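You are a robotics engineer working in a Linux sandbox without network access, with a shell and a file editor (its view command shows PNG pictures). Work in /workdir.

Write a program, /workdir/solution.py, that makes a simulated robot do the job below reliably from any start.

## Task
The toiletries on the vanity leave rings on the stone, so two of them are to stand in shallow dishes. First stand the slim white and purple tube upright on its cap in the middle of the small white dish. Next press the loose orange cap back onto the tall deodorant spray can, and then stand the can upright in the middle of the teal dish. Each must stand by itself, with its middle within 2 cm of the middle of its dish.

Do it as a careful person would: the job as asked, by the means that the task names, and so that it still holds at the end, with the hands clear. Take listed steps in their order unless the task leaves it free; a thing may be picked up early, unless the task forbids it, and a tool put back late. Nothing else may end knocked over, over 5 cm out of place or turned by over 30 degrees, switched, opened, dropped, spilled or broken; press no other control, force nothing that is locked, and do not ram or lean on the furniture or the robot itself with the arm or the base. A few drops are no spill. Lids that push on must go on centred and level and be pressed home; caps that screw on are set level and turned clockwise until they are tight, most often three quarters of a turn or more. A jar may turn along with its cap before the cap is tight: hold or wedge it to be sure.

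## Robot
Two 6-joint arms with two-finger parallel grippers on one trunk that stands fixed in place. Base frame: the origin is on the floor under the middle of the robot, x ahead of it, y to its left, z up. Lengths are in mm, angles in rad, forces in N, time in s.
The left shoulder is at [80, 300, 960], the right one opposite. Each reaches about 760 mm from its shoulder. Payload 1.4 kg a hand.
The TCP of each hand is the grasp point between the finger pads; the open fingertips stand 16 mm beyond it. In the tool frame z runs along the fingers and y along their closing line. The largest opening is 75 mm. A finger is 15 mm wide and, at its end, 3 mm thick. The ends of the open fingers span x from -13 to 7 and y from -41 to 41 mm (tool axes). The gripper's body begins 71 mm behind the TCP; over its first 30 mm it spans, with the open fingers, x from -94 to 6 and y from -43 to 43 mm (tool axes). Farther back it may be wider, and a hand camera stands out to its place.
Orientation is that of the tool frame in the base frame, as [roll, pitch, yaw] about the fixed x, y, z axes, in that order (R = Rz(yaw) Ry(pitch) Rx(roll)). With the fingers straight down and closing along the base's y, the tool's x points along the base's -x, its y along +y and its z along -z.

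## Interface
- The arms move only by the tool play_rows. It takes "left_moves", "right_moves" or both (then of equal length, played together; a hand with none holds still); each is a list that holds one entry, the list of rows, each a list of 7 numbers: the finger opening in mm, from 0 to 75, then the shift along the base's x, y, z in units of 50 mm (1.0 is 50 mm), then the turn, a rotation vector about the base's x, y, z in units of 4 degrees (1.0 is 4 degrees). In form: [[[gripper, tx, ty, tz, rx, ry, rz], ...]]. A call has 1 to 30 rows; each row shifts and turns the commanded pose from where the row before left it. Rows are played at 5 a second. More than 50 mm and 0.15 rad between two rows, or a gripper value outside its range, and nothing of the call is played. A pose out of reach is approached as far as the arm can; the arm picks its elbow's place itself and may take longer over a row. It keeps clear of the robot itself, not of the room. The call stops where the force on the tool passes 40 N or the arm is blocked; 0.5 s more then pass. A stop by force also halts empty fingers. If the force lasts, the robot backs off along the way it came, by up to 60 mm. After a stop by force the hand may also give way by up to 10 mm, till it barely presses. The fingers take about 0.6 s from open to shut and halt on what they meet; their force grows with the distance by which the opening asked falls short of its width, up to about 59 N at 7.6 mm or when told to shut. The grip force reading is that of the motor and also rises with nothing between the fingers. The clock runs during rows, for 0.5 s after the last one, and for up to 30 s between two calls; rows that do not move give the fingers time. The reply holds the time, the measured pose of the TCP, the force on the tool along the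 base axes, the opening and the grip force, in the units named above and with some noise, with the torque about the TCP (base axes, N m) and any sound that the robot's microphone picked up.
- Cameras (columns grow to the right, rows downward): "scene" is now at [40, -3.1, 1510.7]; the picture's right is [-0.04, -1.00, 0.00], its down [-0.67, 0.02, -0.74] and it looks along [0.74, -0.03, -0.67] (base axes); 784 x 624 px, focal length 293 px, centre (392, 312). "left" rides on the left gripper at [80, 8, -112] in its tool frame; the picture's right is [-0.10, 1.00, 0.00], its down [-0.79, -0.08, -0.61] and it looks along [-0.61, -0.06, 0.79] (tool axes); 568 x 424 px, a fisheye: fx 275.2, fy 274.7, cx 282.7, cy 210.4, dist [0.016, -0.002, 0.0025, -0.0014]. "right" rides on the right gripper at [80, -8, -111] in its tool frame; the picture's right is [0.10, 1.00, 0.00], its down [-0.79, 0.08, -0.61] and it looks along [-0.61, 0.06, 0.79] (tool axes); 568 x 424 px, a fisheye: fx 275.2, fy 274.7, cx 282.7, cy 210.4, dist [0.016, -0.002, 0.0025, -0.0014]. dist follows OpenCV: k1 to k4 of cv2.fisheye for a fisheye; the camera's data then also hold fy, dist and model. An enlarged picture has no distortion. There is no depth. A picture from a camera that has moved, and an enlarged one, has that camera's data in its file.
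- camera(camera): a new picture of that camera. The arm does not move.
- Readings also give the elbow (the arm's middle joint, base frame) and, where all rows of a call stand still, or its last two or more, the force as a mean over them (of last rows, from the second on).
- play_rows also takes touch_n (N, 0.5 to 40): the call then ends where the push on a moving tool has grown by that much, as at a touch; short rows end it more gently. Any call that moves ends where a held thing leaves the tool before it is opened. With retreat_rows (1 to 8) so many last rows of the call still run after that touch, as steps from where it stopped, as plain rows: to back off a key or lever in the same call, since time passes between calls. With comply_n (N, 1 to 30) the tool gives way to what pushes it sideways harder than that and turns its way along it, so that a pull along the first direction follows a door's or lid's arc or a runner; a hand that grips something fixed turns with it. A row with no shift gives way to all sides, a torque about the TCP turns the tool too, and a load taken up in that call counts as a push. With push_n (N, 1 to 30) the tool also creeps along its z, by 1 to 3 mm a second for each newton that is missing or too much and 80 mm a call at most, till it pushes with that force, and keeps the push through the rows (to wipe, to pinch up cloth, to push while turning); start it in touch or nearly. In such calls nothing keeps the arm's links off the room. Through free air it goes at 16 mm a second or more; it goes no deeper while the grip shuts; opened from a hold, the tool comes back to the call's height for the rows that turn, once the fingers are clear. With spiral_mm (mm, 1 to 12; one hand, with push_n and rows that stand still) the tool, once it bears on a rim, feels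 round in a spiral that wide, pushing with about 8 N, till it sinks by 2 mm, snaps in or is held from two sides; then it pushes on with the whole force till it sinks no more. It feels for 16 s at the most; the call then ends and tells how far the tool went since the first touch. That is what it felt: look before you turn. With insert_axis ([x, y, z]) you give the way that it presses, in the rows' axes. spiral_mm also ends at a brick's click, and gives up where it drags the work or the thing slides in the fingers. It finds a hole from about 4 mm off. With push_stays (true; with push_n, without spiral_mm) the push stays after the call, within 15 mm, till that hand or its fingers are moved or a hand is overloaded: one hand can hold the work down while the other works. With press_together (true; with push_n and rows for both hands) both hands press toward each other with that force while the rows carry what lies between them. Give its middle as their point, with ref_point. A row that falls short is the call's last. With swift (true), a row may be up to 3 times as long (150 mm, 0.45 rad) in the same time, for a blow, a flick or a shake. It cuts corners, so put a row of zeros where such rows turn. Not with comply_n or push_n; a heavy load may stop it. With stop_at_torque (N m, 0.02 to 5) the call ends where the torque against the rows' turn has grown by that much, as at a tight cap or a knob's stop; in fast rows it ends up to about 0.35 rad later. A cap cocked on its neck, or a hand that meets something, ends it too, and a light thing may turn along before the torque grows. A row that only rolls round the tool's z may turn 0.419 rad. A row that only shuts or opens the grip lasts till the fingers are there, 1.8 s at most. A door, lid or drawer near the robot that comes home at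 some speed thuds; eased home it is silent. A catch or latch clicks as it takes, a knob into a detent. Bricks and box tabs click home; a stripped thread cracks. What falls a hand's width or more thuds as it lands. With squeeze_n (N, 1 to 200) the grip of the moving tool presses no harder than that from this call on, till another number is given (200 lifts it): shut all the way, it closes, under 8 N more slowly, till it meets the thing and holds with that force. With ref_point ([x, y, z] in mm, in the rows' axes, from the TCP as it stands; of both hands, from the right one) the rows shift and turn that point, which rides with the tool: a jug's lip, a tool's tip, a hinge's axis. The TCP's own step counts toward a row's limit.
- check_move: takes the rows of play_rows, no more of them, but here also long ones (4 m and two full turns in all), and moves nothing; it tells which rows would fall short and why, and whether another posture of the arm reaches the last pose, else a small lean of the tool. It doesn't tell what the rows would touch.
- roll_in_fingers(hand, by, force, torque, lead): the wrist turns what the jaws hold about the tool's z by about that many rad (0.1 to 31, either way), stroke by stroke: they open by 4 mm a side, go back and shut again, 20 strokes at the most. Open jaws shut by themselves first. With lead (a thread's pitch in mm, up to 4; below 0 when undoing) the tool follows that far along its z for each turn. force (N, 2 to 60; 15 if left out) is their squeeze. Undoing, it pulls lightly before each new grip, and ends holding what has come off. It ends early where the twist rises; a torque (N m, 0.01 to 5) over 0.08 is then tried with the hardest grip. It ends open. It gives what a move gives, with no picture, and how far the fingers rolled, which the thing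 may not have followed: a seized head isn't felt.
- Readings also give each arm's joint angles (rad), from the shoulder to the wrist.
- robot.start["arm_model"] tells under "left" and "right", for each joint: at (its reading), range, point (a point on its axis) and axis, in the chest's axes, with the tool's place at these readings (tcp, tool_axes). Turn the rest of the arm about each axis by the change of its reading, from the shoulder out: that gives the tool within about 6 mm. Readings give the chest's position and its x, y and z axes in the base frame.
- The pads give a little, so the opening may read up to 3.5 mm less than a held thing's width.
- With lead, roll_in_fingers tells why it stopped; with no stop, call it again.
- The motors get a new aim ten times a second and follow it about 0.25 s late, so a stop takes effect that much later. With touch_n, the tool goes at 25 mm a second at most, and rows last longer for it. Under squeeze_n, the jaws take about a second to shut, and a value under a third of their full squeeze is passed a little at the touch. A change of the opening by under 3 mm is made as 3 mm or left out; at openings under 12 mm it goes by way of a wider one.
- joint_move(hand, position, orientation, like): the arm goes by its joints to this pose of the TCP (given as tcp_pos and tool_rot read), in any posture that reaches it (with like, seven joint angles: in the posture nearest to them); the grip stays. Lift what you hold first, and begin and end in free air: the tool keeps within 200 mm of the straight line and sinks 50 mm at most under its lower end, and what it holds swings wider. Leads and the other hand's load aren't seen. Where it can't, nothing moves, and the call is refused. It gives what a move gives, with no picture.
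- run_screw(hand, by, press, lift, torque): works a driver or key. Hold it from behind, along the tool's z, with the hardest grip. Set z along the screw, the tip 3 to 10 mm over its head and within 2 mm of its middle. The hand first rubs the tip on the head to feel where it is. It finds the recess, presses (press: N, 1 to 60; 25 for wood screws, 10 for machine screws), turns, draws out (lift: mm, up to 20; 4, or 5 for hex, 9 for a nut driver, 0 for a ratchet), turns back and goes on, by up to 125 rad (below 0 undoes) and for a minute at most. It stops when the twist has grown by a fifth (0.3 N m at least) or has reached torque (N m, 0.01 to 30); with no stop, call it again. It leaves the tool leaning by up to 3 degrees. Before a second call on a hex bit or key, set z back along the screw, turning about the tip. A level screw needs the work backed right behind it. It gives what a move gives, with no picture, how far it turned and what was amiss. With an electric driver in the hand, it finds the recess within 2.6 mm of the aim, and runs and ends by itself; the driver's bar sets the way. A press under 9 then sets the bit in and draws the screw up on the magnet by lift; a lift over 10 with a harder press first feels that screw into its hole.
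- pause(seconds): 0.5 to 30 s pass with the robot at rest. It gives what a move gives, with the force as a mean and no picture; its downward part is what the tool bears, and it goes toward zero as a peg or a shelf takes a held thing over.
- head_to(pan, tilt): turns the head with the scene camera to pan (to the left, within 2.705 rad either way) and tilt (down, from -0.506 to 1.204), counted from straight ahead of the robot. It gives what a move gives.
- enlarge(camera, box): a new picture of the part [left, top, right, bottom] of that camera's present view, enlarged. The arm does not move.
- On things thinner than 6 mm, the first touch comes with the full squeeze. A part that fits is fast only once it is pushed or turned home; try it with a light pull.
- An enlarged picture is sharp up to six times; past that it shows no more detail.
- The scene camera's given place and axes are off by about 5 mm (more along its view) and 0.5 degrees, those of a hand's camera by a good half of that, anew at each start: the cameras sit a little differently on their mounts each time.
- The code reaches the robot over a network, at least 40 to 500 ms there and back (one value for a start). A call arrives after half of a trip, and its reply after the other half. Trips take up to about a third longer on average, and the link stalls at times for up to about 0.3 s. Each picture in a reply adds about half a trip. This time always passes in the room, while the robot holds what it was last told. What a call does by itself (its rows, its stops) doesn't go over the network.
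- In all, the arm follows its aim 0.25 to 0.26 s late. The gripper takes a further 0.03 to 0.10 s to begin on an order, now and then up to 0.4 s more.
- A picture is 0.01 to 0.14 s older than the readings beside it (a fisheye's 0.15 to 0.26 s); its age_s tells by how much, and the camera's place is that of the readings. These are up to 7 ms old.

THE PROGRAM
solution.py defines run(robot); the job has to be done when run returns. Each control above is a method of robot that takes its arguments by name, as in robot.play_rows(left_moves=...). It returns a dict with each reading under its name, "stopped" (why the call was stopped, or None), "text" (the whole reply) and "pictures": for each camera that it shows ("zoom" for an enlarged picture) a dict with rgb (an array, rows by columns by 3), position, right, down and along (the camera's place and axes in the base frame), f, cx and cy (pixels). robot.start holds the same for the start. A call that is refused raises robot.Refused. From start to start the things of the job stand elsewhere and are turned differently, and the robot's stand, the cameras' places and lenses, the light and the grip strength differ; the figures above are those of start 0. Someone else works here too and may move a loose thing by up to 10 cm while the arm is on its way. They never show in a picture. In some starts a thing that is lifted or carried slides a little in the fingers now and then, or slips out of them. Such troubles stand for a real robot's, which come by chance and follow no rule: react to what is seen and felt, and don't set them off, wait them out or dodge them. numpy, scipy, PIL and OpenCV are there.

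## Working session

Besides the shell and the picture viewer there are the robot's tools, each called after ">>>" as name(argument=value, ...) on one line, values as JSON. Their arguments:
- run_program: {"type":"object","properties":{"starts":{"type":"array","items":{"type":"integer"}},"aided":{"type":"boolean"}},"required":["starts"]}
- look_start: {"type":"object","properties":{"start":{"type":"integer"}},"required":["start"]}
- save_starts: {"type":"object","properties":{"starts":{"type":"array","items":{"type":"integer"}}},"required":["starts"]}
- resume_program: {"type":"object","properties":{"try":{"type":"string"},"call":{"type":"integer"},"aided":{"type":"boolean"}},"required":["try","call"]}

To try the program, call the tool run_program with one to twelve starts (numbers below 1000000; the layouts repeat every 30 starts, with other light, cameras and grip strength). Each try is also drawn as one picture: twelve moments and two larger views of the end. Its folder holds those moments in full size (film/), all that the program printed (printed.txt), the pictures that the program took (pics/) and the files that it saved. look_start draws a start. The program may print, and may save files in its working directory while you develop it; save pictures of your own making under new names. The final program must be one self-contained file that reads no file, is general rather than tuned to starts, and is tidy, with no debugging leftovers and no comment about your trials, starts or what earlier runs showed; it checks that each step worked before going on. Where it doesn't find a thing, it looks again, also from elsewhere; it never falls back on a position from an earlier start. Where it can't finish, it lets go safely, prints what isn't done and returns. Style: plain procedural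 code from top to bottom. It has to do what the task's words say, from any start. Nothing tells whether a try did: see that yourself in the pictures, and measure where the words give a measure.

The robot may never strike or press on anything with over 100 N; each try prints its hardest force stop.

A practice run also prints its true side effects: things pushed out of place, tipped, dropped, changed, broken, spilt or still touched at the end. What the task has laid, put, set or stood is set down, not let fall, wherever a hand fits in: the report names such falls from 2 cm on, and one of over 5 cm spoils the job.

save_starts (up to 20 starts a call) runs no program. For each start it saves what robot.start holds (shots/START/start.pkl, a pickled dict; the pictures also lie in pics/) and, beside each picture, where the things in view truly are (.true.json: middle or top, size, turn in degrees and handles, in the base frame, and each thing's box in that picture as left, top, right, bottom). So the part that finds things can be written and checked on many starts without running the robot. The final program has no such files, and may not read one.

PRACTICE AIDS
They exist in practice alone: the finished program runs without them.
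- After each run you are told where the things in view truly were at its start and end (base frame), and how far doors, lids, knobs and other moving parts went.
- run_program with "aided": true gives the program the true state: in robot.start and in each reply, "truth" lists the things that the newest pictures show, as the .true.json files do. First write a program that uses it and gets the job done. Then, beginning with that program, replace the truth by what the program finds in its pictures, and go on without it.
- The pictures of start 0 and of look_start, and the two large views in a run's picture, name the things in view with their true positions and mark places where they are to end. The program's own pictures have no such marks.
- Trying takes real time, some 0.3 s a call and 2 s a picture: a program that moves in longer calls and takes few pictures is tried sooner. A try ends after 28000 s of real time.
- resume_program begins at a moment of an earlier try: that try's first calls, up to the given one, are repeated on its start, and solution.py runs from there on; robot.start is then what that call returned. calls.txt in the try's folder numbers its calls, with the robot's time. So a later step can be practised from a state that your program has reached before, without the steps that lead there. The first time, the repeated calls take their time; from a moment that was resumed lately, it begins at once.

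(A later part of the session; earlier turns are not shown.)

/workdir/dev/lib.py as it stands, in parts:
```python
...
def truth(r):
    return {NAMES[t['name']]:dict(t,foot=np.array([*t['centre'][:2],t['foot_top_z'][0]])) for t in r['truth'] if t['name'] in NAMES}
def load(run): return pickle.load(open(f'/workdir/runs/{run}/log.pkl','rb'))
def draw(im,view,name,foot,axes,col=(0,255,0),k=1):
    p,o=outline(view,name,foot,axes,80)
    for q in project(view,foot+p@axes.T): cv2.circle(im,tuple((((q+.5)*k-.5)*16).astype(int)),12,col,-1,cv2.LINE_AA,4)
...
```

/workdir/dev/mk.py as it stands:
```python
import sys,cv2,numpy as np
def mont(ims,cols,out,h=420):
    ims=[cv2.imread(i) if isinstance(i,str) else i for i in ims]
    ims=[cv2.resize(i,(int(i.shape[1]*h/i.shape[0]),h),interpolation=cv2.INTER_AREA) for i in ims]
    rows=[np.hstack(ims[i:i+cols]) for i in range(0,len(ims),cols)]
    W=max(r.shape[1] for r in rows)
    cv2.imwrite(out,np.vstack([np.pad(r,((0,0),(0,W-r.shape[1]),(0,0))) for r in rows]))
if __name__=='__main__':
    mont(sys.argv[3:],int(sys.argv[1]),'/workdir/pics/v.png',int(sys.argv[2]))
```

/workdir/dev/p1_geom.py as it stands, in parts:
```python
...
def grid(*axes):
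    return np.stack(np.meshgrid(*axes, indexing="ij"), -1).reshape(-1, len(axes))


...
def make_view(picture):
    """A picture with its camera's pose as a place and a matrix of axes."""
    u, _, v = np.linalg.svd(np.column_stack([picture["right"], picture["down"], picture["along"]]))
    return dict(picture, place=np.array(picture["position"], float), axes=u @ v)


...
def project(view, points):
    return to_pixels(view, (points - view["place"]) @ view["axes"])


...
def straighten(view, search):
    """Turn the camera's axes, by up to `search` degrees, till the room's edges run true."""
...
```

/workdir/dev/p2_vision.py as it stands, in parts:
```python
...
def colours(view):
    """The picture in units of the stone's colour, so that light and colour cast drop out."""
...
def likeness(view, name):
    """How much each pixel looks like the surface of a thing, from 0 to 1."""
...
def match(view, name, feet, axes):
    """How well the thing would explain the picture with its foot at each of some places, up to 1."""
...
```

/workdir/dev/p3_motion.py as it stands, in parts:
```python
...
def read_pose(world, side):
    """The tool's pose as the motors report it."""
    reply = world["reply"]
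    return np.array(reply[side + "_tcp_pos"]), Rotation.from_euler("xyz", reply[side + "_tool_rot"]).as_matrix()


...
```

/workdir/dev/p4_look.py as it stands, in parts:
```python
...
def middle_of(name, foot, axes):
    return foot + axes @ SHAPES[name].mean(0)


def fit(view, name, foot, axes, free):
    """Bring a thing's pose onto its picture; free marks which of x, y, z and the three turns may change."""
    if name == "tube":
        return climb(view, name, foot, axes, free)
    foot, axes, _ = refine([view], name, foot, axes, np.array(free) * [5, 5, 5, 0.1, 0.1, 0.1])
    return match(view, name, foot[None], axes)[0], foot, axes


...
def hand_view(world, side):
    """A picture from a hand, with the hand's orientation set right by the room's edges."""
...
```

>>> run_program(starts=[5,0,11], aided=true)

```text
start 5: the program ran to its end; ended at 201 s after 109 calls; force stops 0; side effects: deodorant spray/cap is still touched; picture: runs/013_start5/film.png
truly, at the start (base frame, mm): night serum middle [567.0, 80.0, 950.0], turned 133.0 degrees; shell dish middle [470.0, 20.0, 906.0], turned 0.0 degrees; deodorant spray middle [453.0, -217.0, 986.0], turned 46.0 degrees; ring dish middle [480.0, -110.0, 908.0], turned 0.0 degrees; deodorant cap middle [550.0, 210.0, 914.0], turned 0.0 degrees; top vanity drawer middle [593.0, -9.0, 765.0], slid to 0.0 (shut 0.0, open 390.0); jar candle middle [660.0, 48.0, 932.0], turned 0.0 degrees
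truly, at the end (base frame, mm): night serum middle [471.0, 18.0, 957.0], turned 125.0 degrees; shell dish middle [470.0, 20.0, 906.0], turned 0.0 degrees; deodorant spray middle [453.0, -217.0, 986.0], turned 46.0 degrees; ring dish middle [480.0, -110.0, 908.0], turned 0.0 degrees; deodorant cap middle [460.0, 149.0, 1048.0], turned -11.0 degrees; jar candle middle [660.0, 48.0, 932.0], turned 0.0 degrees; hand soap pump middle [756.0, 250.0, 1074.0], slid to -0.0 (shut 0.0, open 14.0); hand soap middle [762.0, 255.0, 971.0], turned -50.0 degrees; top vanity drawer middle [593.0, -9.0, 765.0], slid to 0.0 (shut 0.0, open 390.0); dental tape middle [564.0, -8.0, 739.0], turned 177.0 degrees; teal toothbrush middle [851.0, 252.0, 992.0], turned -79.0 degrees; blue toothbrush middle [854.0, 267.0, 989.0], turned -100.0 degrees; toothbrush cup middle [875.0, 260.0, 950.0], turned 0.0 degrees; powder brush middle [871.0, -51.0, 984.0], turned -111.0 degrees
truly, parts that move: top vanity drawer slides from 0 (shut) to 390 (open) mm: 0 at the start, 0 to 0 on the way, 0 at the end; hand soap pump slides from 0 (shut) to 14 (open) mm: -0 at the start, -0 to -0 on the way, -0 at the end; rose hand wash pump slides from 0 (shut) to 14 (open) mm: -0 at the start, -0 to -0 on the way, -0 at the end; middle vanity drawer slides from 0 (shut) to 390 (open) mm: 0 at the start, 0 to 0 on the way, 0 at the end; left sink cold tap turns from 0 (shut) to 80 (open) degrees: 0 at the start, 0 to 0 on the way, 0 at the end
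result None

start 0: the program crashed; ended at 94 s after 47 calls; force stops 0; side effects: night serum is still touched; picture: runs/013_start0/film.png
truly, at the start (base frame, mm): night serum middle [547.0, 158.0, 950.0], turned 121.0 degrees; shell dish middle [520.0, 70.0, 906.0], turned 0.0 degrees; deodorant spray middle [639.0, -30.0, 986.0], turned 165.0 degrees; ring dish middle [530.0, -60.0, 908.0], turned 0.0 degrees; deodorant cap middle [600.0, 260.0, 914.0], turned 0.0 degrees; jar candle middle [710.0, 98.0, 932.0], turned 0.0 degrees; top vanity drawer middle [643.0, 41.0, 765.0], slid to 0.0 (shut 0.0, open 390.0); hand soap middle [812.0, 305.0, 971.0], turned -50.0 degrees
truly, at the end (base frame, mm): night serum middle [526.0, 67.0, 957.0], turned 69.0 degrees; shell dish middle [520.0, 70.0, 906.0], turned 0.0 degrees; deodorant spray middle [639.0, -30.0, 986.0], turned 165.0 degrees; ring dish middle [530.0, -60.0, 908.0], turned 0.0 degrees; jar candle middle [710.0, 98.0, 932.0], turned 0.0 degrees; deodorant cap middle [600.0, 260.0, 914.0], turned 0.0 degrees; top vanity drawer middle [643.0, 41.0, 765.0], slid to 0.0 (shut 0.0, open 390.0); dental tape lid middle [614.0, 42.0, 748.0], turned to -0.0 degrees (shut 0.0, open 120.0); rose hand wash middle [840.0, -125.0, 971.0], turned -60.0 degrees; hand soap middle [812.0, 305.0, 971.0], turned -50.0 degrees; rose hand wash pump middle [834.0, -129.0, 1074.0], slid to -0.0 (shut 0.0, open 14.0); hand soap pump middle [806.0, 300.0, 1074.0], slid to -0.0 (shut 0.0, open 14.0); powder brush middle [921.0, -1.0, 984.0], turned -111.0 degrees; brush cup middle [936.0, -8.0, 945.0], turned 0.0 degrees; middle vanity drawer middle [641.0, 41.0, 533.0], slid to 0.0 (shut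 0.0, open 390.0); blue emery board middle [928.0, -71.0, 975.0], turned -101.0 degrees
truly, parts that move: top vanity drawer slides from 0 (shut) to 390 (open) mm: 0 at the start, 0 to 0 on the way, 0 at the end; dental tape lid turns from 0 (shut) to 120 (open) degrees: -0 at the start, -0 to -0 on the way, -0 at the end; hand soap pump slides from 0 (shut) to 14 (open) mm: -0 at the start, -0 to -0 on the way, -0 at the end; rose hand wash pump slides from 0 (shut) to 14 (open) mm: -0 at the start, -0 to -0 on the way, -0 at the end; middle vanity drawer slides from 0 (shut) to 390 (open) mm: 0 at the start, 0 to 0 on the way, 0 at the end
Traceback (most recent call last):
  File "solution.py", line 909, in run
    try: _run(_Spy(robot))
         ~~~~^^^^^^^^^^^^^
  File "solution.py", line 866, in run
    result = next_step(world)
  File "solution.py", line 818, in next_step
    return put(world, "left", things["white dish"][0] + FLOORS["white dish"] * UP, "white dish")
  File "solution.py", line 756, in put
    tool = plan["axes"]
           ~~~~^^^^^^^^
TypeError: 'NoneType' object is not subscriptable

start 11: the program crashed; ended at 95 s after 48 calls; force stops 0; side effects: night serum is still touched; picture: runs/013_start11/film.png
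truly, at the start (base frame, mm): night serum middle [548.0, 221.0, 950.0], turned -66.0 degrees; shell dish middle [570.0, 70.0, 906.0], turned 0.0 degrees; deodorant spray middle [704.0, -15.0, 986.0], turned 24.0 degrees; ring dish middle [580.0, -60.0, 908.0], turned 0.0 degrees; deodorant cap middle [650.0, 260.0, 914.0], turned 0.0 degrees; top vanity drawer middle [693.0, 41.0, 765.0], slid to 0.0 (shut 0.0, open 390.0); jar candle middle [760.0, 98.0, 932.0], turned 0.0 degrees
truly, at the end (base frame, mm): night serum middle [579.0, 70.0, 957.0], turned -79.0 degrees; shell dish middle [570.0, 70.0, 906.0], turned 0.0 degrees; deodorant spray middle [704.0, -15.0, 986.0], turned 24.0 degrees; ring dish middle [580.0, -60.0, 908.0], turned 0.0 degrees; jar candle middle [760.0, 98.0, 932.0], turned 0.0 degrees; deodorant cap middle [650.0, 260.0, 914.0], turned 0.0 degrees; top vanity drawer middle [693.0, 41.0, 765.0], slid to 0.0 (shut 0.0, open 390.0); hand soap middle [862.0, 305.0, 971.0], turned -50.0 degrees; rose hand wash middle [890.0, -125.0, 971.0], turned -60.0 degrees; hand soap pump middle [856.0, 300.0, 1074.0], slid to -0.0 (shut 0.0, open 14.0); rose hand wash pump middle [884.0, -129.0, 1074.0], slid to -0.0 (shut 0.0, open 14.0); powder brush middle [971.0, -1.0, 984.0], turned -111.0 degrees; brush cup middle [986.0, -8.0, 945.0], turned 0.0 degrees; middle vanity drawer middle [691.0, 41.0, 533.0], slid to 0.0 (shut 0.0, open 390.0); blue emery board middle [978.0, -71.0, 975.0], turned -101.0 degrees; purple emery board middle [979.0, -89.0, 975.0], turned -79.0 degrees
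truly, parts that move: top vanity drawer slides from 0 (shut) to 390 (open) mm: 0 at the start, 0 to 0 on the way, 0 at the end; hand soap pump slides from 0 (shut) to 14 (open) mm: -0 at the start, -0 to -0 on the way, -0 at the end; dental tape lid turns from 0 (shut) to 120 (open) degrees: -0 at the start, -0 to -0 on the way, -0 at the end; rose hand wash pump slides from 0 (shut) to 14 (open) mm: -0 at the start, -0 to -0 on the way, -0 at the end; middle vanity drawer slides from 0 (shut) to 390 (open) mm: 0 at the start, 0 to 0 on the way, 0 at the end
Traceback (most recent call last):
  File "solution.py", line 909, in run
    try: _run(_Spy(robot))
         ~~~~^^^^^^^^^^^^^
  File "solution.py", line 866, in run
    result = next_step(world)
  File "solution.py", line 818, in next_step
    return put(world, "left", things["white dish"][0] + FLOORS["white dish"] * UP, "white dish")
  File "solution.py", line 756, in put
    tool = plan["axes"]
           ~~~~^^^^^^^^
TypeError: 'NoneType' object is not subscriptable
```

```bash
cd /workdir/runs; cut -c1-230 013_start5/detail.txt; cut -c1-230 013_start0/detail.txt | sed -n 7,32p
```

```text
7   found teal dish 0.98 [ 489.  -111.9  895. ] [0. 0. 0.] 0
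7   found white dish 0.95 [480.4  20.2 895. ] [1.4 2.1 0. ] 0
7   found candle 0.91 [673.3  46.9 895. ] [ 4.3  0.8 -0. ] 0
7   found can 0.35 [ 462.7 -221.6  895. ] [ 0.7 -2.6  0. ] 0
7   found cap 1.00 [561.8 213.6 895. ] [2.8 5.5 0. ] 0
7   found tube 0.77 [580.5  81.  895. ] [ 4.5  2.9 -0. ] 0
7 pick tube left cost 0 room 27 pitch 38 yaw -23 open 75 way 46
9  sight left tube 0.73 res [ 0.5 -0.  -0. ] shift [4.8 2.8 3.2] teal  0.71 [ 0.6  2.2 -0.1] white 0.85 [ 1.2 -1.3 -0.7] candl 0.75 [-4.6  4.  -1.5] can 0.50 [ 2.  -0.6  1.4] cap 1.00 [-3.7 -1.6  1.3] tube 0.73 [ 2.3 -1.2 -0.8]
12  sight left tube 0.64 res [ 2.5 -1.   0. ] shift [4.5 3.8 2.7] teal  0.08 [-0.7 -3.7 -1.2] white 0.87 [-0.9  1.5  2.7] candl 0.53 [-1.1 -0.5 -0.2] cap 0.94 [-1.8 -2.  -2.5] tube 0.65 [ 3.7 -1.5 -0.5]
14  sight left tube 0.65 res [-0. -0. -0.] shift [3.8 5.2 0.7] teal  0.44 [ 2.6 -4.3 -0. ] white 0.50 [-0.9  1.   0.6] candl -0.09 [ 4.2 -5.   0.2] tube 0.65 [ 1.3 -0.6  0.1]
19 load held tube gap 23.10 true [567.  80. 895.] tilt 0 belief-true [ 4.1  2.1 -0. ]
19 put white dish left cost 13 room 9 pitch 38 yaw -34 open 60 way 46
20 load carried None tube gap 21.60 true [467.  20. 915.] tilt 2 belief-true [ 3.1  3.3 10. ]
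21  sight left white dish 0.60 res [-0.2 -0.4  0. ] shift [2.6 3.1 1.9] teal  0.60 [-1.2  2.5  0.6] white 0.62 [-0.8  0.5  0.6] candl 0.98 [-4.   2.  -1.1] can 0.54 [-0.9  2.3 -2.6]
21 load seen tube 0.70 [ 0.1  0.1 -9. ]
23 load above tube gap 21.60 true [467.  19. 930.] tilt 1 belief-true [4.2 2.2 3. ] belief-goal [-0.2 -1.  31. ]
33 lower [1.8 0.5 4.3 1.8 4.4 2.7 2.  1.5 0.1]
33 contact [ 2.6 -2.7  2. ]
33 load down tube gap 21.30 true [470.  18. 902.] tilt 1 belief-true [5.6 0.4 2. ]
38   found teal dish 0.98 [ 489.  -111.9  895. ] [0. 0. 0.] 0
38   found white dish 0.54 [480.2  20.2 895. ] [ 1.2  2.  -0. ] 0
38   found candle 0.94 [673.9  48.  895. ] [ 5.   1.8 -0. ] 0
38   found can 0.36 [ 464.5 -221.9  895. ] [ 2.6 -3.1 -0. ] 0
38   found cap 1.00 [561.7 213.7 895. ] [2.7 5.6 0. ] 0
38   found tube 0.75 [481.8  17.8 902. ] [ 1.9  1.6 -0. ] 0
38 cap spot [-24.2 129.   -0. ]
38 pick cap left cost 1 room 19 pitch 38 yaw -10 open 75 way 46
40  sight left cap 0.73 res [ 4.2 -1.  -0. ] shift [15.   6.1  6.3] teal  0.09 [-1.1  0.1  0.1] white 0.43 [-0.9  1.4  0.5] candl 1.00 [-8.8 -3.  -1.7] cap 0.46 [ 5.6 -1.4 -2.4] tube 0.83 [-1.5 -3.1  0.4]
43  sight left cap 0.93 res [ 4.9 -1.1  0. ] shift [13.2  6.   3.5] white -0.02 [-2.   0.4  0.4] candl -0.04 [-2.1 -0.4 -1.6] cap 0.90 [ 3.8 -0.8 -0.8] tube 0.83 [-4.8  3.4  0.2]
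45  sight left cap 0.14 res [ 4.1 -0.5 -0. ] shift [13.2  4.5  3.5] candl 0.18 [ 1.1  0.5 -1.1] cap 0.17 [ 3.6 -0.4 -0.3]
49   found teal dish 0.98 [ 489.5 -113.   895. ] [0. 0. 0.] 0
49   found white dish 0.54 [480.7  19.1 895. ] [ 1.2  2.1 -0. ] 0
49   found candle 0.96 [674.1  46.  895. ] [ 4.6  1.  -0. ] 0
49   found can 0.39 [ 466.4 -220.5  895. ] [ 3.9 -0.5 -0. ] 0
49   found cap 1.00 [562.4 212.5 895. ] [2.9 5.5 0. ] 0
49   found tube 0.77 [482.3  16.8 902. ] [ 1.9  1.8 -0. ] 0
49 cap spot [-24.2 128.9  -0. ]
49 pick cap left cost 1 room 19 pitch 38 yaw -10 open 75 way 46
51  sight left cap 0.78 res [ 4.8 -0.8  0. ] shift [14.7  4.9  6.1] white 0.26 [-0.1  0.9 -0.3] candl 0.99 [-8.5 -1.7 -2. ] cap 0.58 [ 4.9 -0.9 -1.9] tube 0.83 [-2.6  0.9  1.2]
54  sight left cap 0.88 res [ 4.1 -0.8 -0. ] shift [13.8  4.   3.5] white -0.11 [-1.4  1.4  0.8] candl -0.05 [-2.8  0.2 -1.4] cap 0.89 [ 3.5 -0.7 -0.7] tube 0.83 [-4.9  5.1  0.4]
56  sight left cap 0.09 res [ 8.8 -1.7  0. ] shift [17.8  0.   2. ] candl 0.15 [-3.9 -2.8  0.7] cap 0.15 [ 7.8 -1.5  0.5]
60   found teal dish 0.98 [ 490.5 -112.5  895. ] [0. 0. 0.] 0
60   found white dish 0.57 [479.7  20.7 895. ] [-0.8  3.2  0. ] 0
60   found candle 0.97 [670.4  47.7 895. ] [-0.1  2.2 -0. ] 0
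60   found can 0.35 [ 462.6 -221.2  895. ] [-0.9 -1.7  0. ] 0
60   found cap 1.00 [561.8 214.7 895. ] [1.3 7.2 0. ] 0
60   found tube 0.76 [480.8  18.3 902. ] [-0.6  2.8 -0. ] 0
60 cap spot [-22.2 128.4  -0. ]
60 pick cap left cost 1 room 19 pitch 38 yaw -10 open 75 way 46
62  sight left cap 0.76 res [ 3.7 -0.7  0. ] shift [12.7  6.5  6.9] white 0.26 [ 0.9 -1.3 -1.1] candl 1.00 [-5.5 -1.7 -1.7] cap 0.57 [ 3.8 -0.7 -1.5] tube 0.84 [-2.1  0.5  1.4]
65  sight left cap 0.94 res [0.2 0.4 0. ] shift [3.3 4.7 4.4] candl 0.66 [ 0.5  0.9 -2.2] cap 0.93 [-1.   0.1  0.3]
67  sight left cap 0.43 res [-1.  -0.9 -0. ] shift [-0.9  5.   0. ] candl 0.14 [ 2.3 -0.2 -0.3] cap 0.44 [-0.2  0.  -0. ]
72 load held cap gap 45.00 true [550. 210. 895.] tilt 0 belief-true [ 1.3  7.3 -0. ]
72 put None left cost 1 room 19 pitch 38 yaw -21 open 75 way 46
73 load carried None cap gap 45.00 true [448. 149. 907.] tilt 0 belief-true [-0.4  4.   0.2]
74 load seen cap 0.96 [-3.6  1.2 -3.5]
78 load above cap gap 45.00 true [452. 145. 914.] tilt 1 belief-true [-3.3  5.9 -2.8] belief-goal [ 1.7 -0.7 16.2]
87 lower [1.5 2.8 4.4 2.6 2.2 2.9 1.6 0.1]
87 contact [ 4.  -2.1 -3.3]
87 load down cap gap 45.00 true [454. 143. 895.] tilt 0 belief-true [-2.2  6.1 -3.5]
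92   found teal dish 0.97 [ 490.7 -111.5  895. ] [0. 0. 0.] 0
92   found white dish 0.54 [479.9  20.  895. ] [-0.7  1.4 -0. ] 0
92   found candle 0.92 [669.5  47.7 895. ] [-1.2  1.2 -0. ] 0
92   found can 0.34 [ 462.3 -221.4  895. ] [-1.4 -2.9  0. ] 0
92   found cap 1.00 [465.1 146.3 895. ] [0.4 4.7 0. ] 0
92   found tube 0.75 [481.8  17.8 902. ] [ 0.1  1.3 -0. ] 0
92 pick cap right cost 2 room 19 pitch 38 yaw 41 open 75 way 46
95  sight right cap 0.95 res [-0.4 -0.1  0. ] shift [-1.3  6.4 10.3] white 0.19 [ 3.   0.8 -1.5] candl 0.52 [ 2.3  2.2 -2.1] cap 0.95 [-1.5 -1.4  0.9] tube 0.71 [-0.3 -0.1 -0.2]
98  sight right cap 0.67 res [ 0.9  0.9 -0. ] shift [-9.  4. 13.] white 0.17 [ 4.5  0.7 -1.4] candl 0.63 [-2.3  4.9 -0.8] cap 0.63 [ 1.9  1.7 -0.6] tube 0.62 [-4.1 -3.4  1.2]
100  sight right cap 0.49 res [-4.1 -4.1 -0. ] shift [-6.6  5.2  8.1] white 0.48 [ 6.5  4.2 -0.1] candl 0.20 [ 3.3 -0.6 -1.8] cap 0.49 [-3.9 -4.  -0.1]
105 load held cap gap 44.40 true [455. 143. 895.] tilt 0 belief-true [-1.3  5.6  0. ]
105 put can right cost 0 room 132 pitch 38 yaw 11 open 75 way 46
106 !! ['right hand out of reach, approached as far as the arm can: row 8 (row 8: the arm is stretched; short by 9.0 mm']
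106 load carried out of reach cap gap 44.40 true [ 460.  149. 1028.] tilt 0 belief-true [-7.4 -2.7  3.1]
109 cpu 34.47
7 pick tube left cost 4 room 20 pitch 38 yaw 25 open 75 way 46
9  sight left tube 0.78 res [ 0.  0. -0.] shift [ -3.  -11.    1.6] white 0.76 [ 3.  -0.6 -1.7] candl 1.00 [-5.1 -1.  -1.5] can 0.72 [ 1.7 -2.3  0. ] cap 0.95 [ 0.5  1.4 -0.6] tube 0.79 [ 3.   1.5 -0.9]
12  sight left tube 0.76 res [-0.  0. -0.] shift [-2.4 -9.9  2.2] white 0.74 [ 3.6 -0.7 -0.8] candl 0.81 [-3.1 -1.2 -2.8] can 0.71 [-4.2  1.  -1.4] cap 0.81 [ 2.   1.3 -1.1] tube 0.76 [0.1 0.1 0.2]
14  sight left tube 0.65 res [ 2.5  1.  -0. ] shift [ -3.7 -11.1   2.3] white 0.74 [ 2.9 -1.8 -0.6] candl 0.04 [ 0.3 -0.2 -1.6] can 0.79 [ 1.7 -1.9  0.4] cap 0.75 [-0.6  0.7  0.1] tube 0.64 [0.7 0.4 0. ]
17 load held tube gap 32.20 true [547. 157. 895.] tilt 1 belief-true [ 1.5 -1.2  0. ]
17 put white dish left cost 9 room 13 pitch 38 yaw -27 open 60 way 46
18 load carried None tube gap 32.20 true [520.  76. 926.] tilt 3 belief-true [-2.8 -4.4  0.7]
19  sight left white dish 0.63 res [-0.3  0.2  0. ] shift [-2.9 -6.4  3.2] teal  0.65 [-2.2 -0.3  1.5] white 0.65 [-1.   0.8  0.6] candl 1.00 [ 0.4 -1.4 -2.5] can 0.21 [-1.1  0.1 -2.1]
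19 load seen tube 0.65 [0.2 0.1 0. ]
21 load above tube gap 32.20 true [521.  69. 931.] tilt 2 belief-true [-1.3 -0.   1.3] belief-goal [ 0.3 -0.  30.3]
30 lower [ 4.4  1.7  3.3  2.6  2.7  3.8  0.9 -0. ]
30 contact [ 4.2 -2.7  0.7]
30 load down tube gap 32.20 true [524.  67. 902.] tilt 2 belief-true [ 1.1 -1.3  0.7]
35   found teal dish 0.97 [531. -68. 895.] [0. 0. 0.] 0
35   found white dish 0.55 [747.  100.6 895. ] [226.   38.5   0. ] 0
35   found candle 1.00 [707.8  89.2 895. ] [-3.2 -0.8  0. ] 0
35   found can 0.49 [640.1 -38.2 895. ] [ 0.1 -0.2  0. ] 0
35   found cap 1.00 [601.8 251.  895. ] [ 0.8 -1.1  0. ] 0
35   found tube 0.75 [533.5  59.  895. ] [ 6.5 -0.  -7. ] 0
35 pick tube left cost 0 room 27 pitch 38 yaw -27 open 75 way 46
37  sight left tube 0.67 res [ 2. -1.  0.] shift [ 0.3 -5.5 -1.5] teal  0.70 [-0.4  1.7 -4.9] white -0.29 [-1.3 -1.1 -2.1] candl 1.00 [-4.9  3.8 -6. ] can 0.46 [ 1.5  0.7 -3.9] cap 0.92 [ 3.   4.6 -6.3] tube 0.69 [-1.3  0.4  1.3]
40  sight left tube 0.67 res [ 0.5 -1.  -0. ] shift [ 1.3 -6.3 -2.3] teal  0.67 [ 3.1 -1.8 -7.3] white -0.01 [-1.4  0.2 -5.8] candl 0.86 [-1.6  3.3 -7.9] can 0.37 [ 2.2  0.3 -5.4] cap 0.87 [ 3.3  4.8 -6.2] tube 0.69 [-1.   0.2  1.
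42  sight left tube 0.51 res [ 6.5 -4.   0. ] shift [ 4.3 -8.5 -2. ] teal  0.55 [-3.1  5.9 -5.8] white 0.09 [ 0.4  2.8 -7.3] candl 0.00 [ 0.6  1.7 -6.7] can 0.18 [-0.3  2.2 -6.7] tube 0.51 [ 7.  -4.2  0.8]
47 load held tube gap 32.00 true [526.  67. 902.] tilt 0 belief-true [ 6.3 -0.4 -7. ]
47 put white dish left None
47 cpu 12.62
```

```bash
cd /workdir/dev; cat >> lib.py <<'E'
def calls(L): return [x for x in L if x[0] not in('note','start')]
def pic(L,n): return make_view(list(calls(L)[n-1][2]['pictures'].values())[0])
def sights(L):
    """views with the believed pose, before correction"""
    n=0
    for j,x in enumerate(L):
        if x[0] not in('note','start'): n+=1
        if x[0]=='play_rows': rep=x[2]
        if x[0]=='camera': P=x[2]
        if x[0]=='note' and x[1]=='state':
            s=x[2]; w={'reply':rep,s['side']:dict(s['hand']),'things':s['things'],'load':s['load'] or None}
            w['robot']=type('R',(),{'camera':lambda self,camera,P=P:P})()
            T={}
            for y in L[:j]:
                if y[0]!='note' and 'truth' in y[2]: T.update(truth(y[2]))
            yield n,w,s['side'],s['target'],T
def g3(a): return (np.clip(a,0,1)*255).astype(np.uint8)[...,None].repeat(3,2)
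E
cat > v3.py <<'E'
from lib import *
L=load('013_start5'); ims=[]
for n in (40,45,98,100):
    v=pic(L,n); ims+=[v['rgb'][::-1,::-1,::-1],g3(likeness(v,'cap'))[::-1,::-1]]
    print(n,v['rgb'][170:200:10,282],colours(v)[170:200:10,282].round(2).tolist())
v=pic(L,7); ims+=[v['rgb'][:,:,::-1],g3(likeness(v,'can'))]
v=pic(L,21); ims+=[v['rgb'][::-1,::-1,::-1],g3(likeness(v,'can'))[::-1,::-1]]
mont(ims,4,'../pics/v.png',340)
print([ (x[2]['left_finger_gap'],x[2]['left_grasp_force']) for x in calls(L)[68:73] if x[0]=='play_rows'])
E
python3 v3.py
```

```text
40 [[180 169 153]
 [201 191 175]
 [201 189 175]] [[0.7599999904632568, 0.7400000095367432, 0.7200000286102295], [0.8500000238418579, 0.8299999833106995, 0.8299999833106995], [0.8500000238418579, 0.8299999833106995, 0.8299999833106995]]
45 [[121  68  34]
 [127  72  35]
 [136  77  37]] [[0.5299999713897705, 0.3100000023841858, 0.18000000715255737], [0.550000011920929, 0.33000001311302185, 0.18000000715255737], [0.5899999737739563, 0.3499999940395355, 0.1899999976158142]]
98 [[255 212 188]
 [214 196 174]
 [197 187 169]] [[1.0299999713897705, 0.9200000166893005, 0.8899999856948853], [0.8700000047683716, 0.8500000238418579, 0.8299999833106995], [0.800000011920929, 0.8100000023841858, 0.8100000023841858]]
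100 [[134  74  37]
 [146  81  39]
 [143  78  38]] [[0.6899999976158142, 0.4099999964237213, 0.23000000417232513], [0.75, 0.4399999976158142, 0.23999999463558197], [0.7300000190734863, 0.4300000071525574, 0.23999999463558197]]
[(75.0, 0.1), (75.0, 0.1), (45.0, 7.9), (45.0, 7.8), (45.0, 8.2)]
```

View /workdir/pics/v.png

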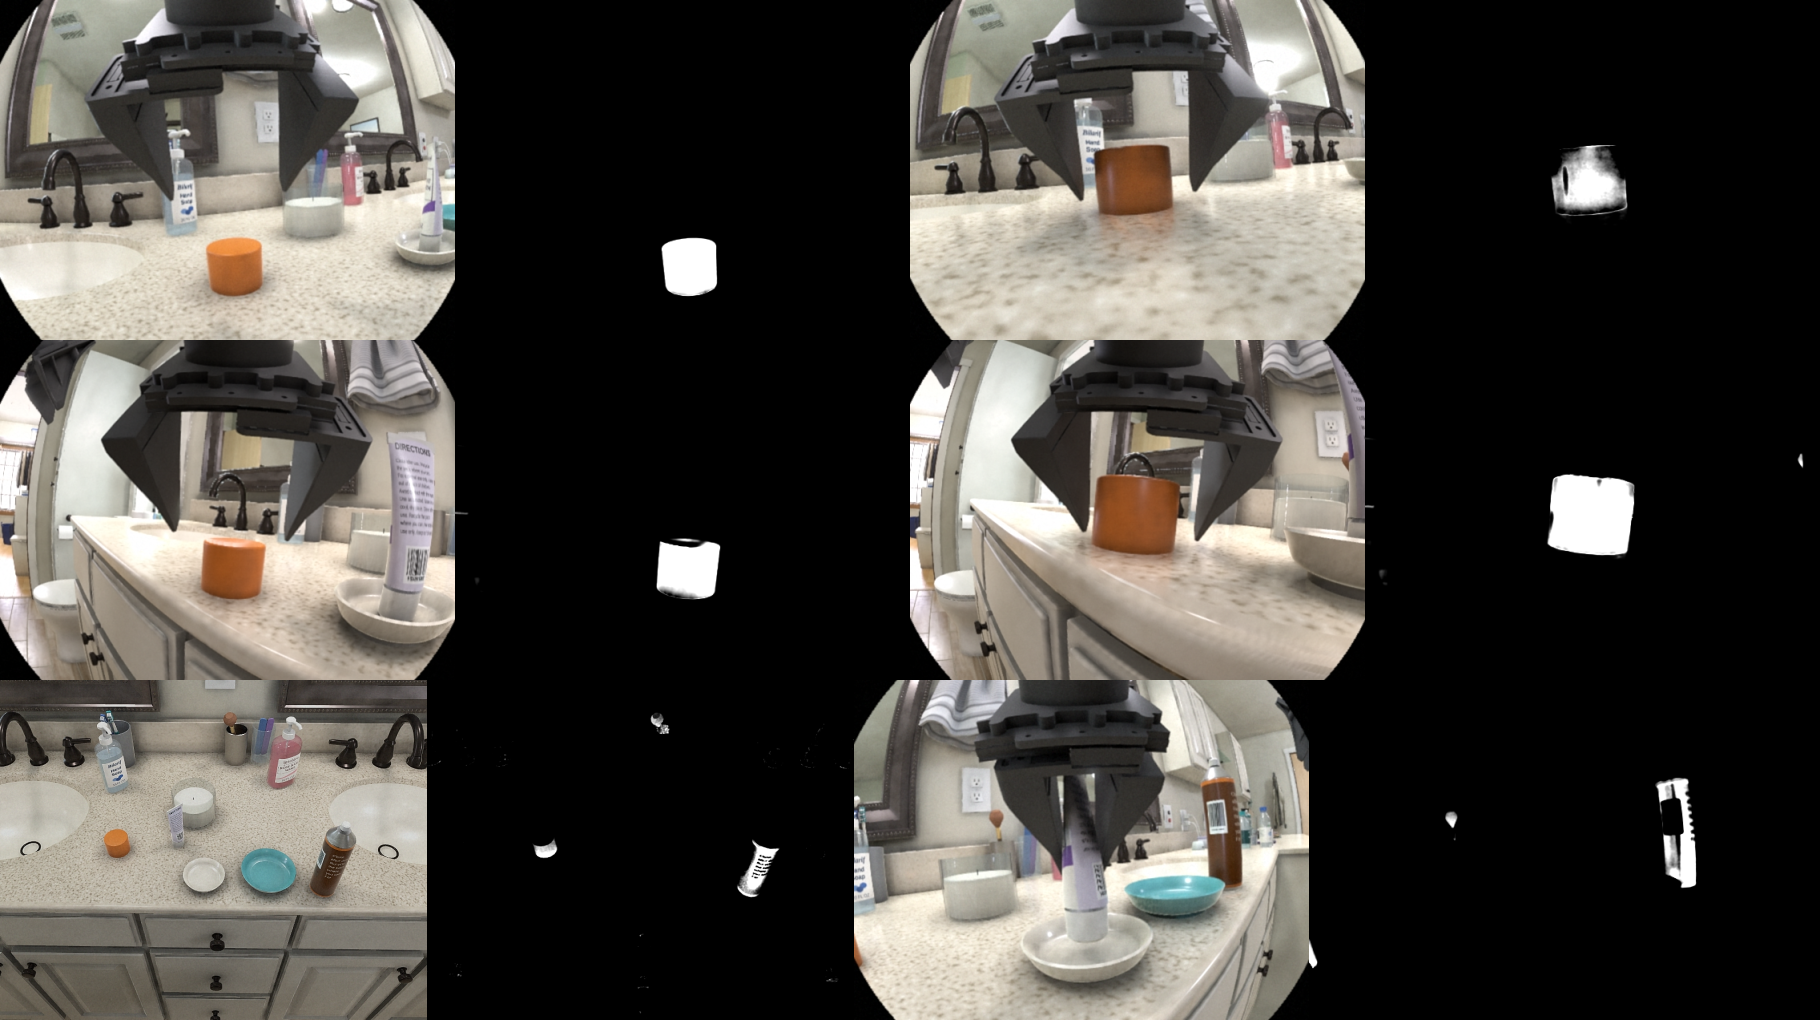

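```bash
cd /workdir/dev; cat > v4.py <<'E'
from lib import *
import lib
L=load(sys.argv[1]); ims=[]; want=list(map(int,sys.argv[2:]))
for n,w,side,target,T in sights(L):
    if n not in want: continue
    v=hand_view(w,side); print(n,'twist',np.degrees(Rotation.from_matrix(w[side]['twist']).as_rotvec()),end=' ')
    f,A=w['things'][target]; st=np.arange(-20,21,2.); feet=f+grid(st,st,st); s=match(v,target,feet,A); f1=feet[s.argmax()]
    sc,f2,A=fit(v,target,f1,A,[1,1,1,0,0,target=='tube']); print(s.max().round(2),f1-f,round(sc,2),f2-f)
    im=cv2.resize(v['rgb'][:,:,::-1],None,fx=3,fy=3,interpolation=cv2.INTER_CUBIC)
    draw(im,v,target,f2,A,k=3); draw(im,v,target,f,A,(255,0,0),k=3)
    c=(project(v,middle_of(target,f2,A))*3).astype(int); im=np.pad(im,((300,300),(300,300),(0,0)))
    ims.append(im[c[1]+60:c[1]+540,c[0]+60:c[0]+540][::-1,::-1])
mont(ims,4,'../pics/v.png',450)
E
python3 v4.py 013_start5 40 43 45 65 67 95 98 100
```

```text
40 twist [ 3.5 -0.5  2.5] 1.0 [ 0. -6. -4.] 0.98 [-3.6 -5.3 -3.5]
43 twist [ 3.5 -0.5  2.5] 1.0 [20. -4.  0.] 0.95 [11.7 -1.3  1.4]
45 twist [ 3.5 -0.5  2.5] 0.3 [20. -2.  4.] 0.27 [12.1  0.8  4.7]
65 twist [-0.3 -0.8 -0.8] 0.99 [16.  0.  2.] 0.94 [9.2 0.9 2.6]
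67 twist [-0.3 -0.8 -0.8] 0.53 [8. 0. 4.] 0.47 [4.5 1.4 4.4]
95 twist [-0.9 -4.1  5.2] 0.99 [  4.  -6. -10.] 0.95 [-0.2 -7.8 -9.4]
98 twist [-2.5 -4.6  4.6] 0.78 [6. 4. 0.] 0.74 [ 0.1 -1.8  1.3]
100 twist [-0.4 -3.7  4.8] 0.71 [6. 6. 6.] 0.55 [ 0.9 -0.6  6.1]
```

View /workdir/pics/v.png

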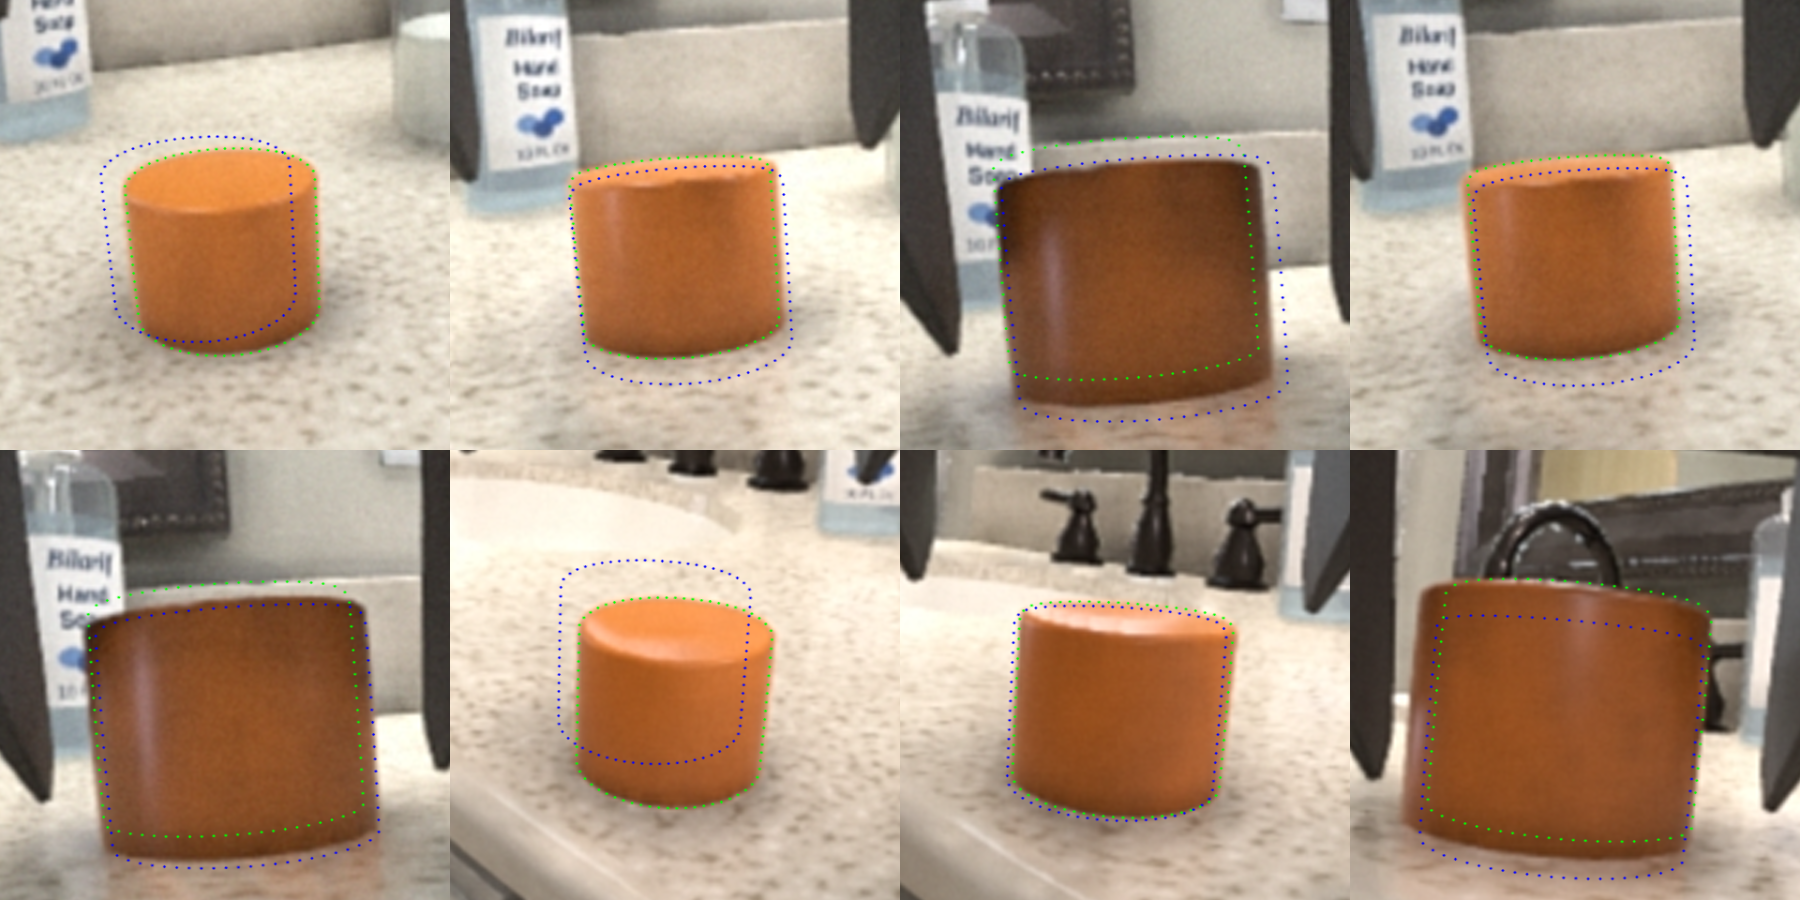

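```bash
cd /workdir/dev; cat > t17.py <<'E'
from lib import *
for run in sys.argv[1:]:
  L=load(run); rep=L[0][2]
  for n,(k,a,r) in enumerate(calls(L),1):
    if k=='play_rows': rep=r
    if k=='camera' and a['camera']!='scene':
        side=a['camera']; v=make_view(r['pictures'][side]); P,R=read_pose({'reply':rep},side); M=R.T@v['axes']
        ok=straighten(v,9); print(n,side[0],np.degrees(Rotation.from_matrix(R.T@v['axes']@M.T).as_rotvec()) if ok else None,end=' | ')
  print('\n')
E
python3 t17.py 013_start5 013_start0 013_start11
```

```text
2 l [ 0.9 -1.5 -0.2] | 4 r [ 0.1 -4.1  4. ] | 9 l [ 0.2 -0.6  0.3] | 12 l [ 0.2 -1.5 -0.7] | 14 l [ 0.3 -0.6 -0.1] | 21 l [ 0.1 -0.6  0.6] | 40 l [ 3.8 -0.4  2.8] | 43 l None | 45 l None | 51 l None | 54 l None | 56 l None | 62 l [-0.4 -1.  -1. ] | 65 l None | 67 l None | 74 l [-0.  -0.7  0.4] | 95 r [-0.9 -4.1  5.2] | 98 r [-2.4 -4.5  4.6] | 100 r [-0.4 -3.7  4.8] | 107 r [-0.6 -3.4  4.8] | 

2 l [-0.  -1.7  2.2] | 4 r [-1.2  0.7  2.6] | 9 l [ 0.6 -1.4  1.6] | 12 l [ 0.8 -1.1  1.6] | 14 l [ 0.5 -1.3  1.7] | 19 l [ 0.  -1.5  2.1] | 37 l [-0.2 -1.4  2.4] | 40 l [-0.6 -1.2  2.4] | 42 l [-0.2 -1.4  2.5] | 

2 l [-0.1 -2.4  0.4] | 4 r [-1.3  0.8  2.2] | 9 l [ 0.4 -1.8  0.2] | 12 l [ 0.5 -2.1  0.2] | 14 l [-0.2 -1.9  0.1] | 21 l [ 0.4 -2.3  0.2] | 38 l [ 0.1 -1.8  0.5] | 41 l [ 0.  -1.9  0.5] | 43 l [ 0.  -2.9  0.7] | 
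```

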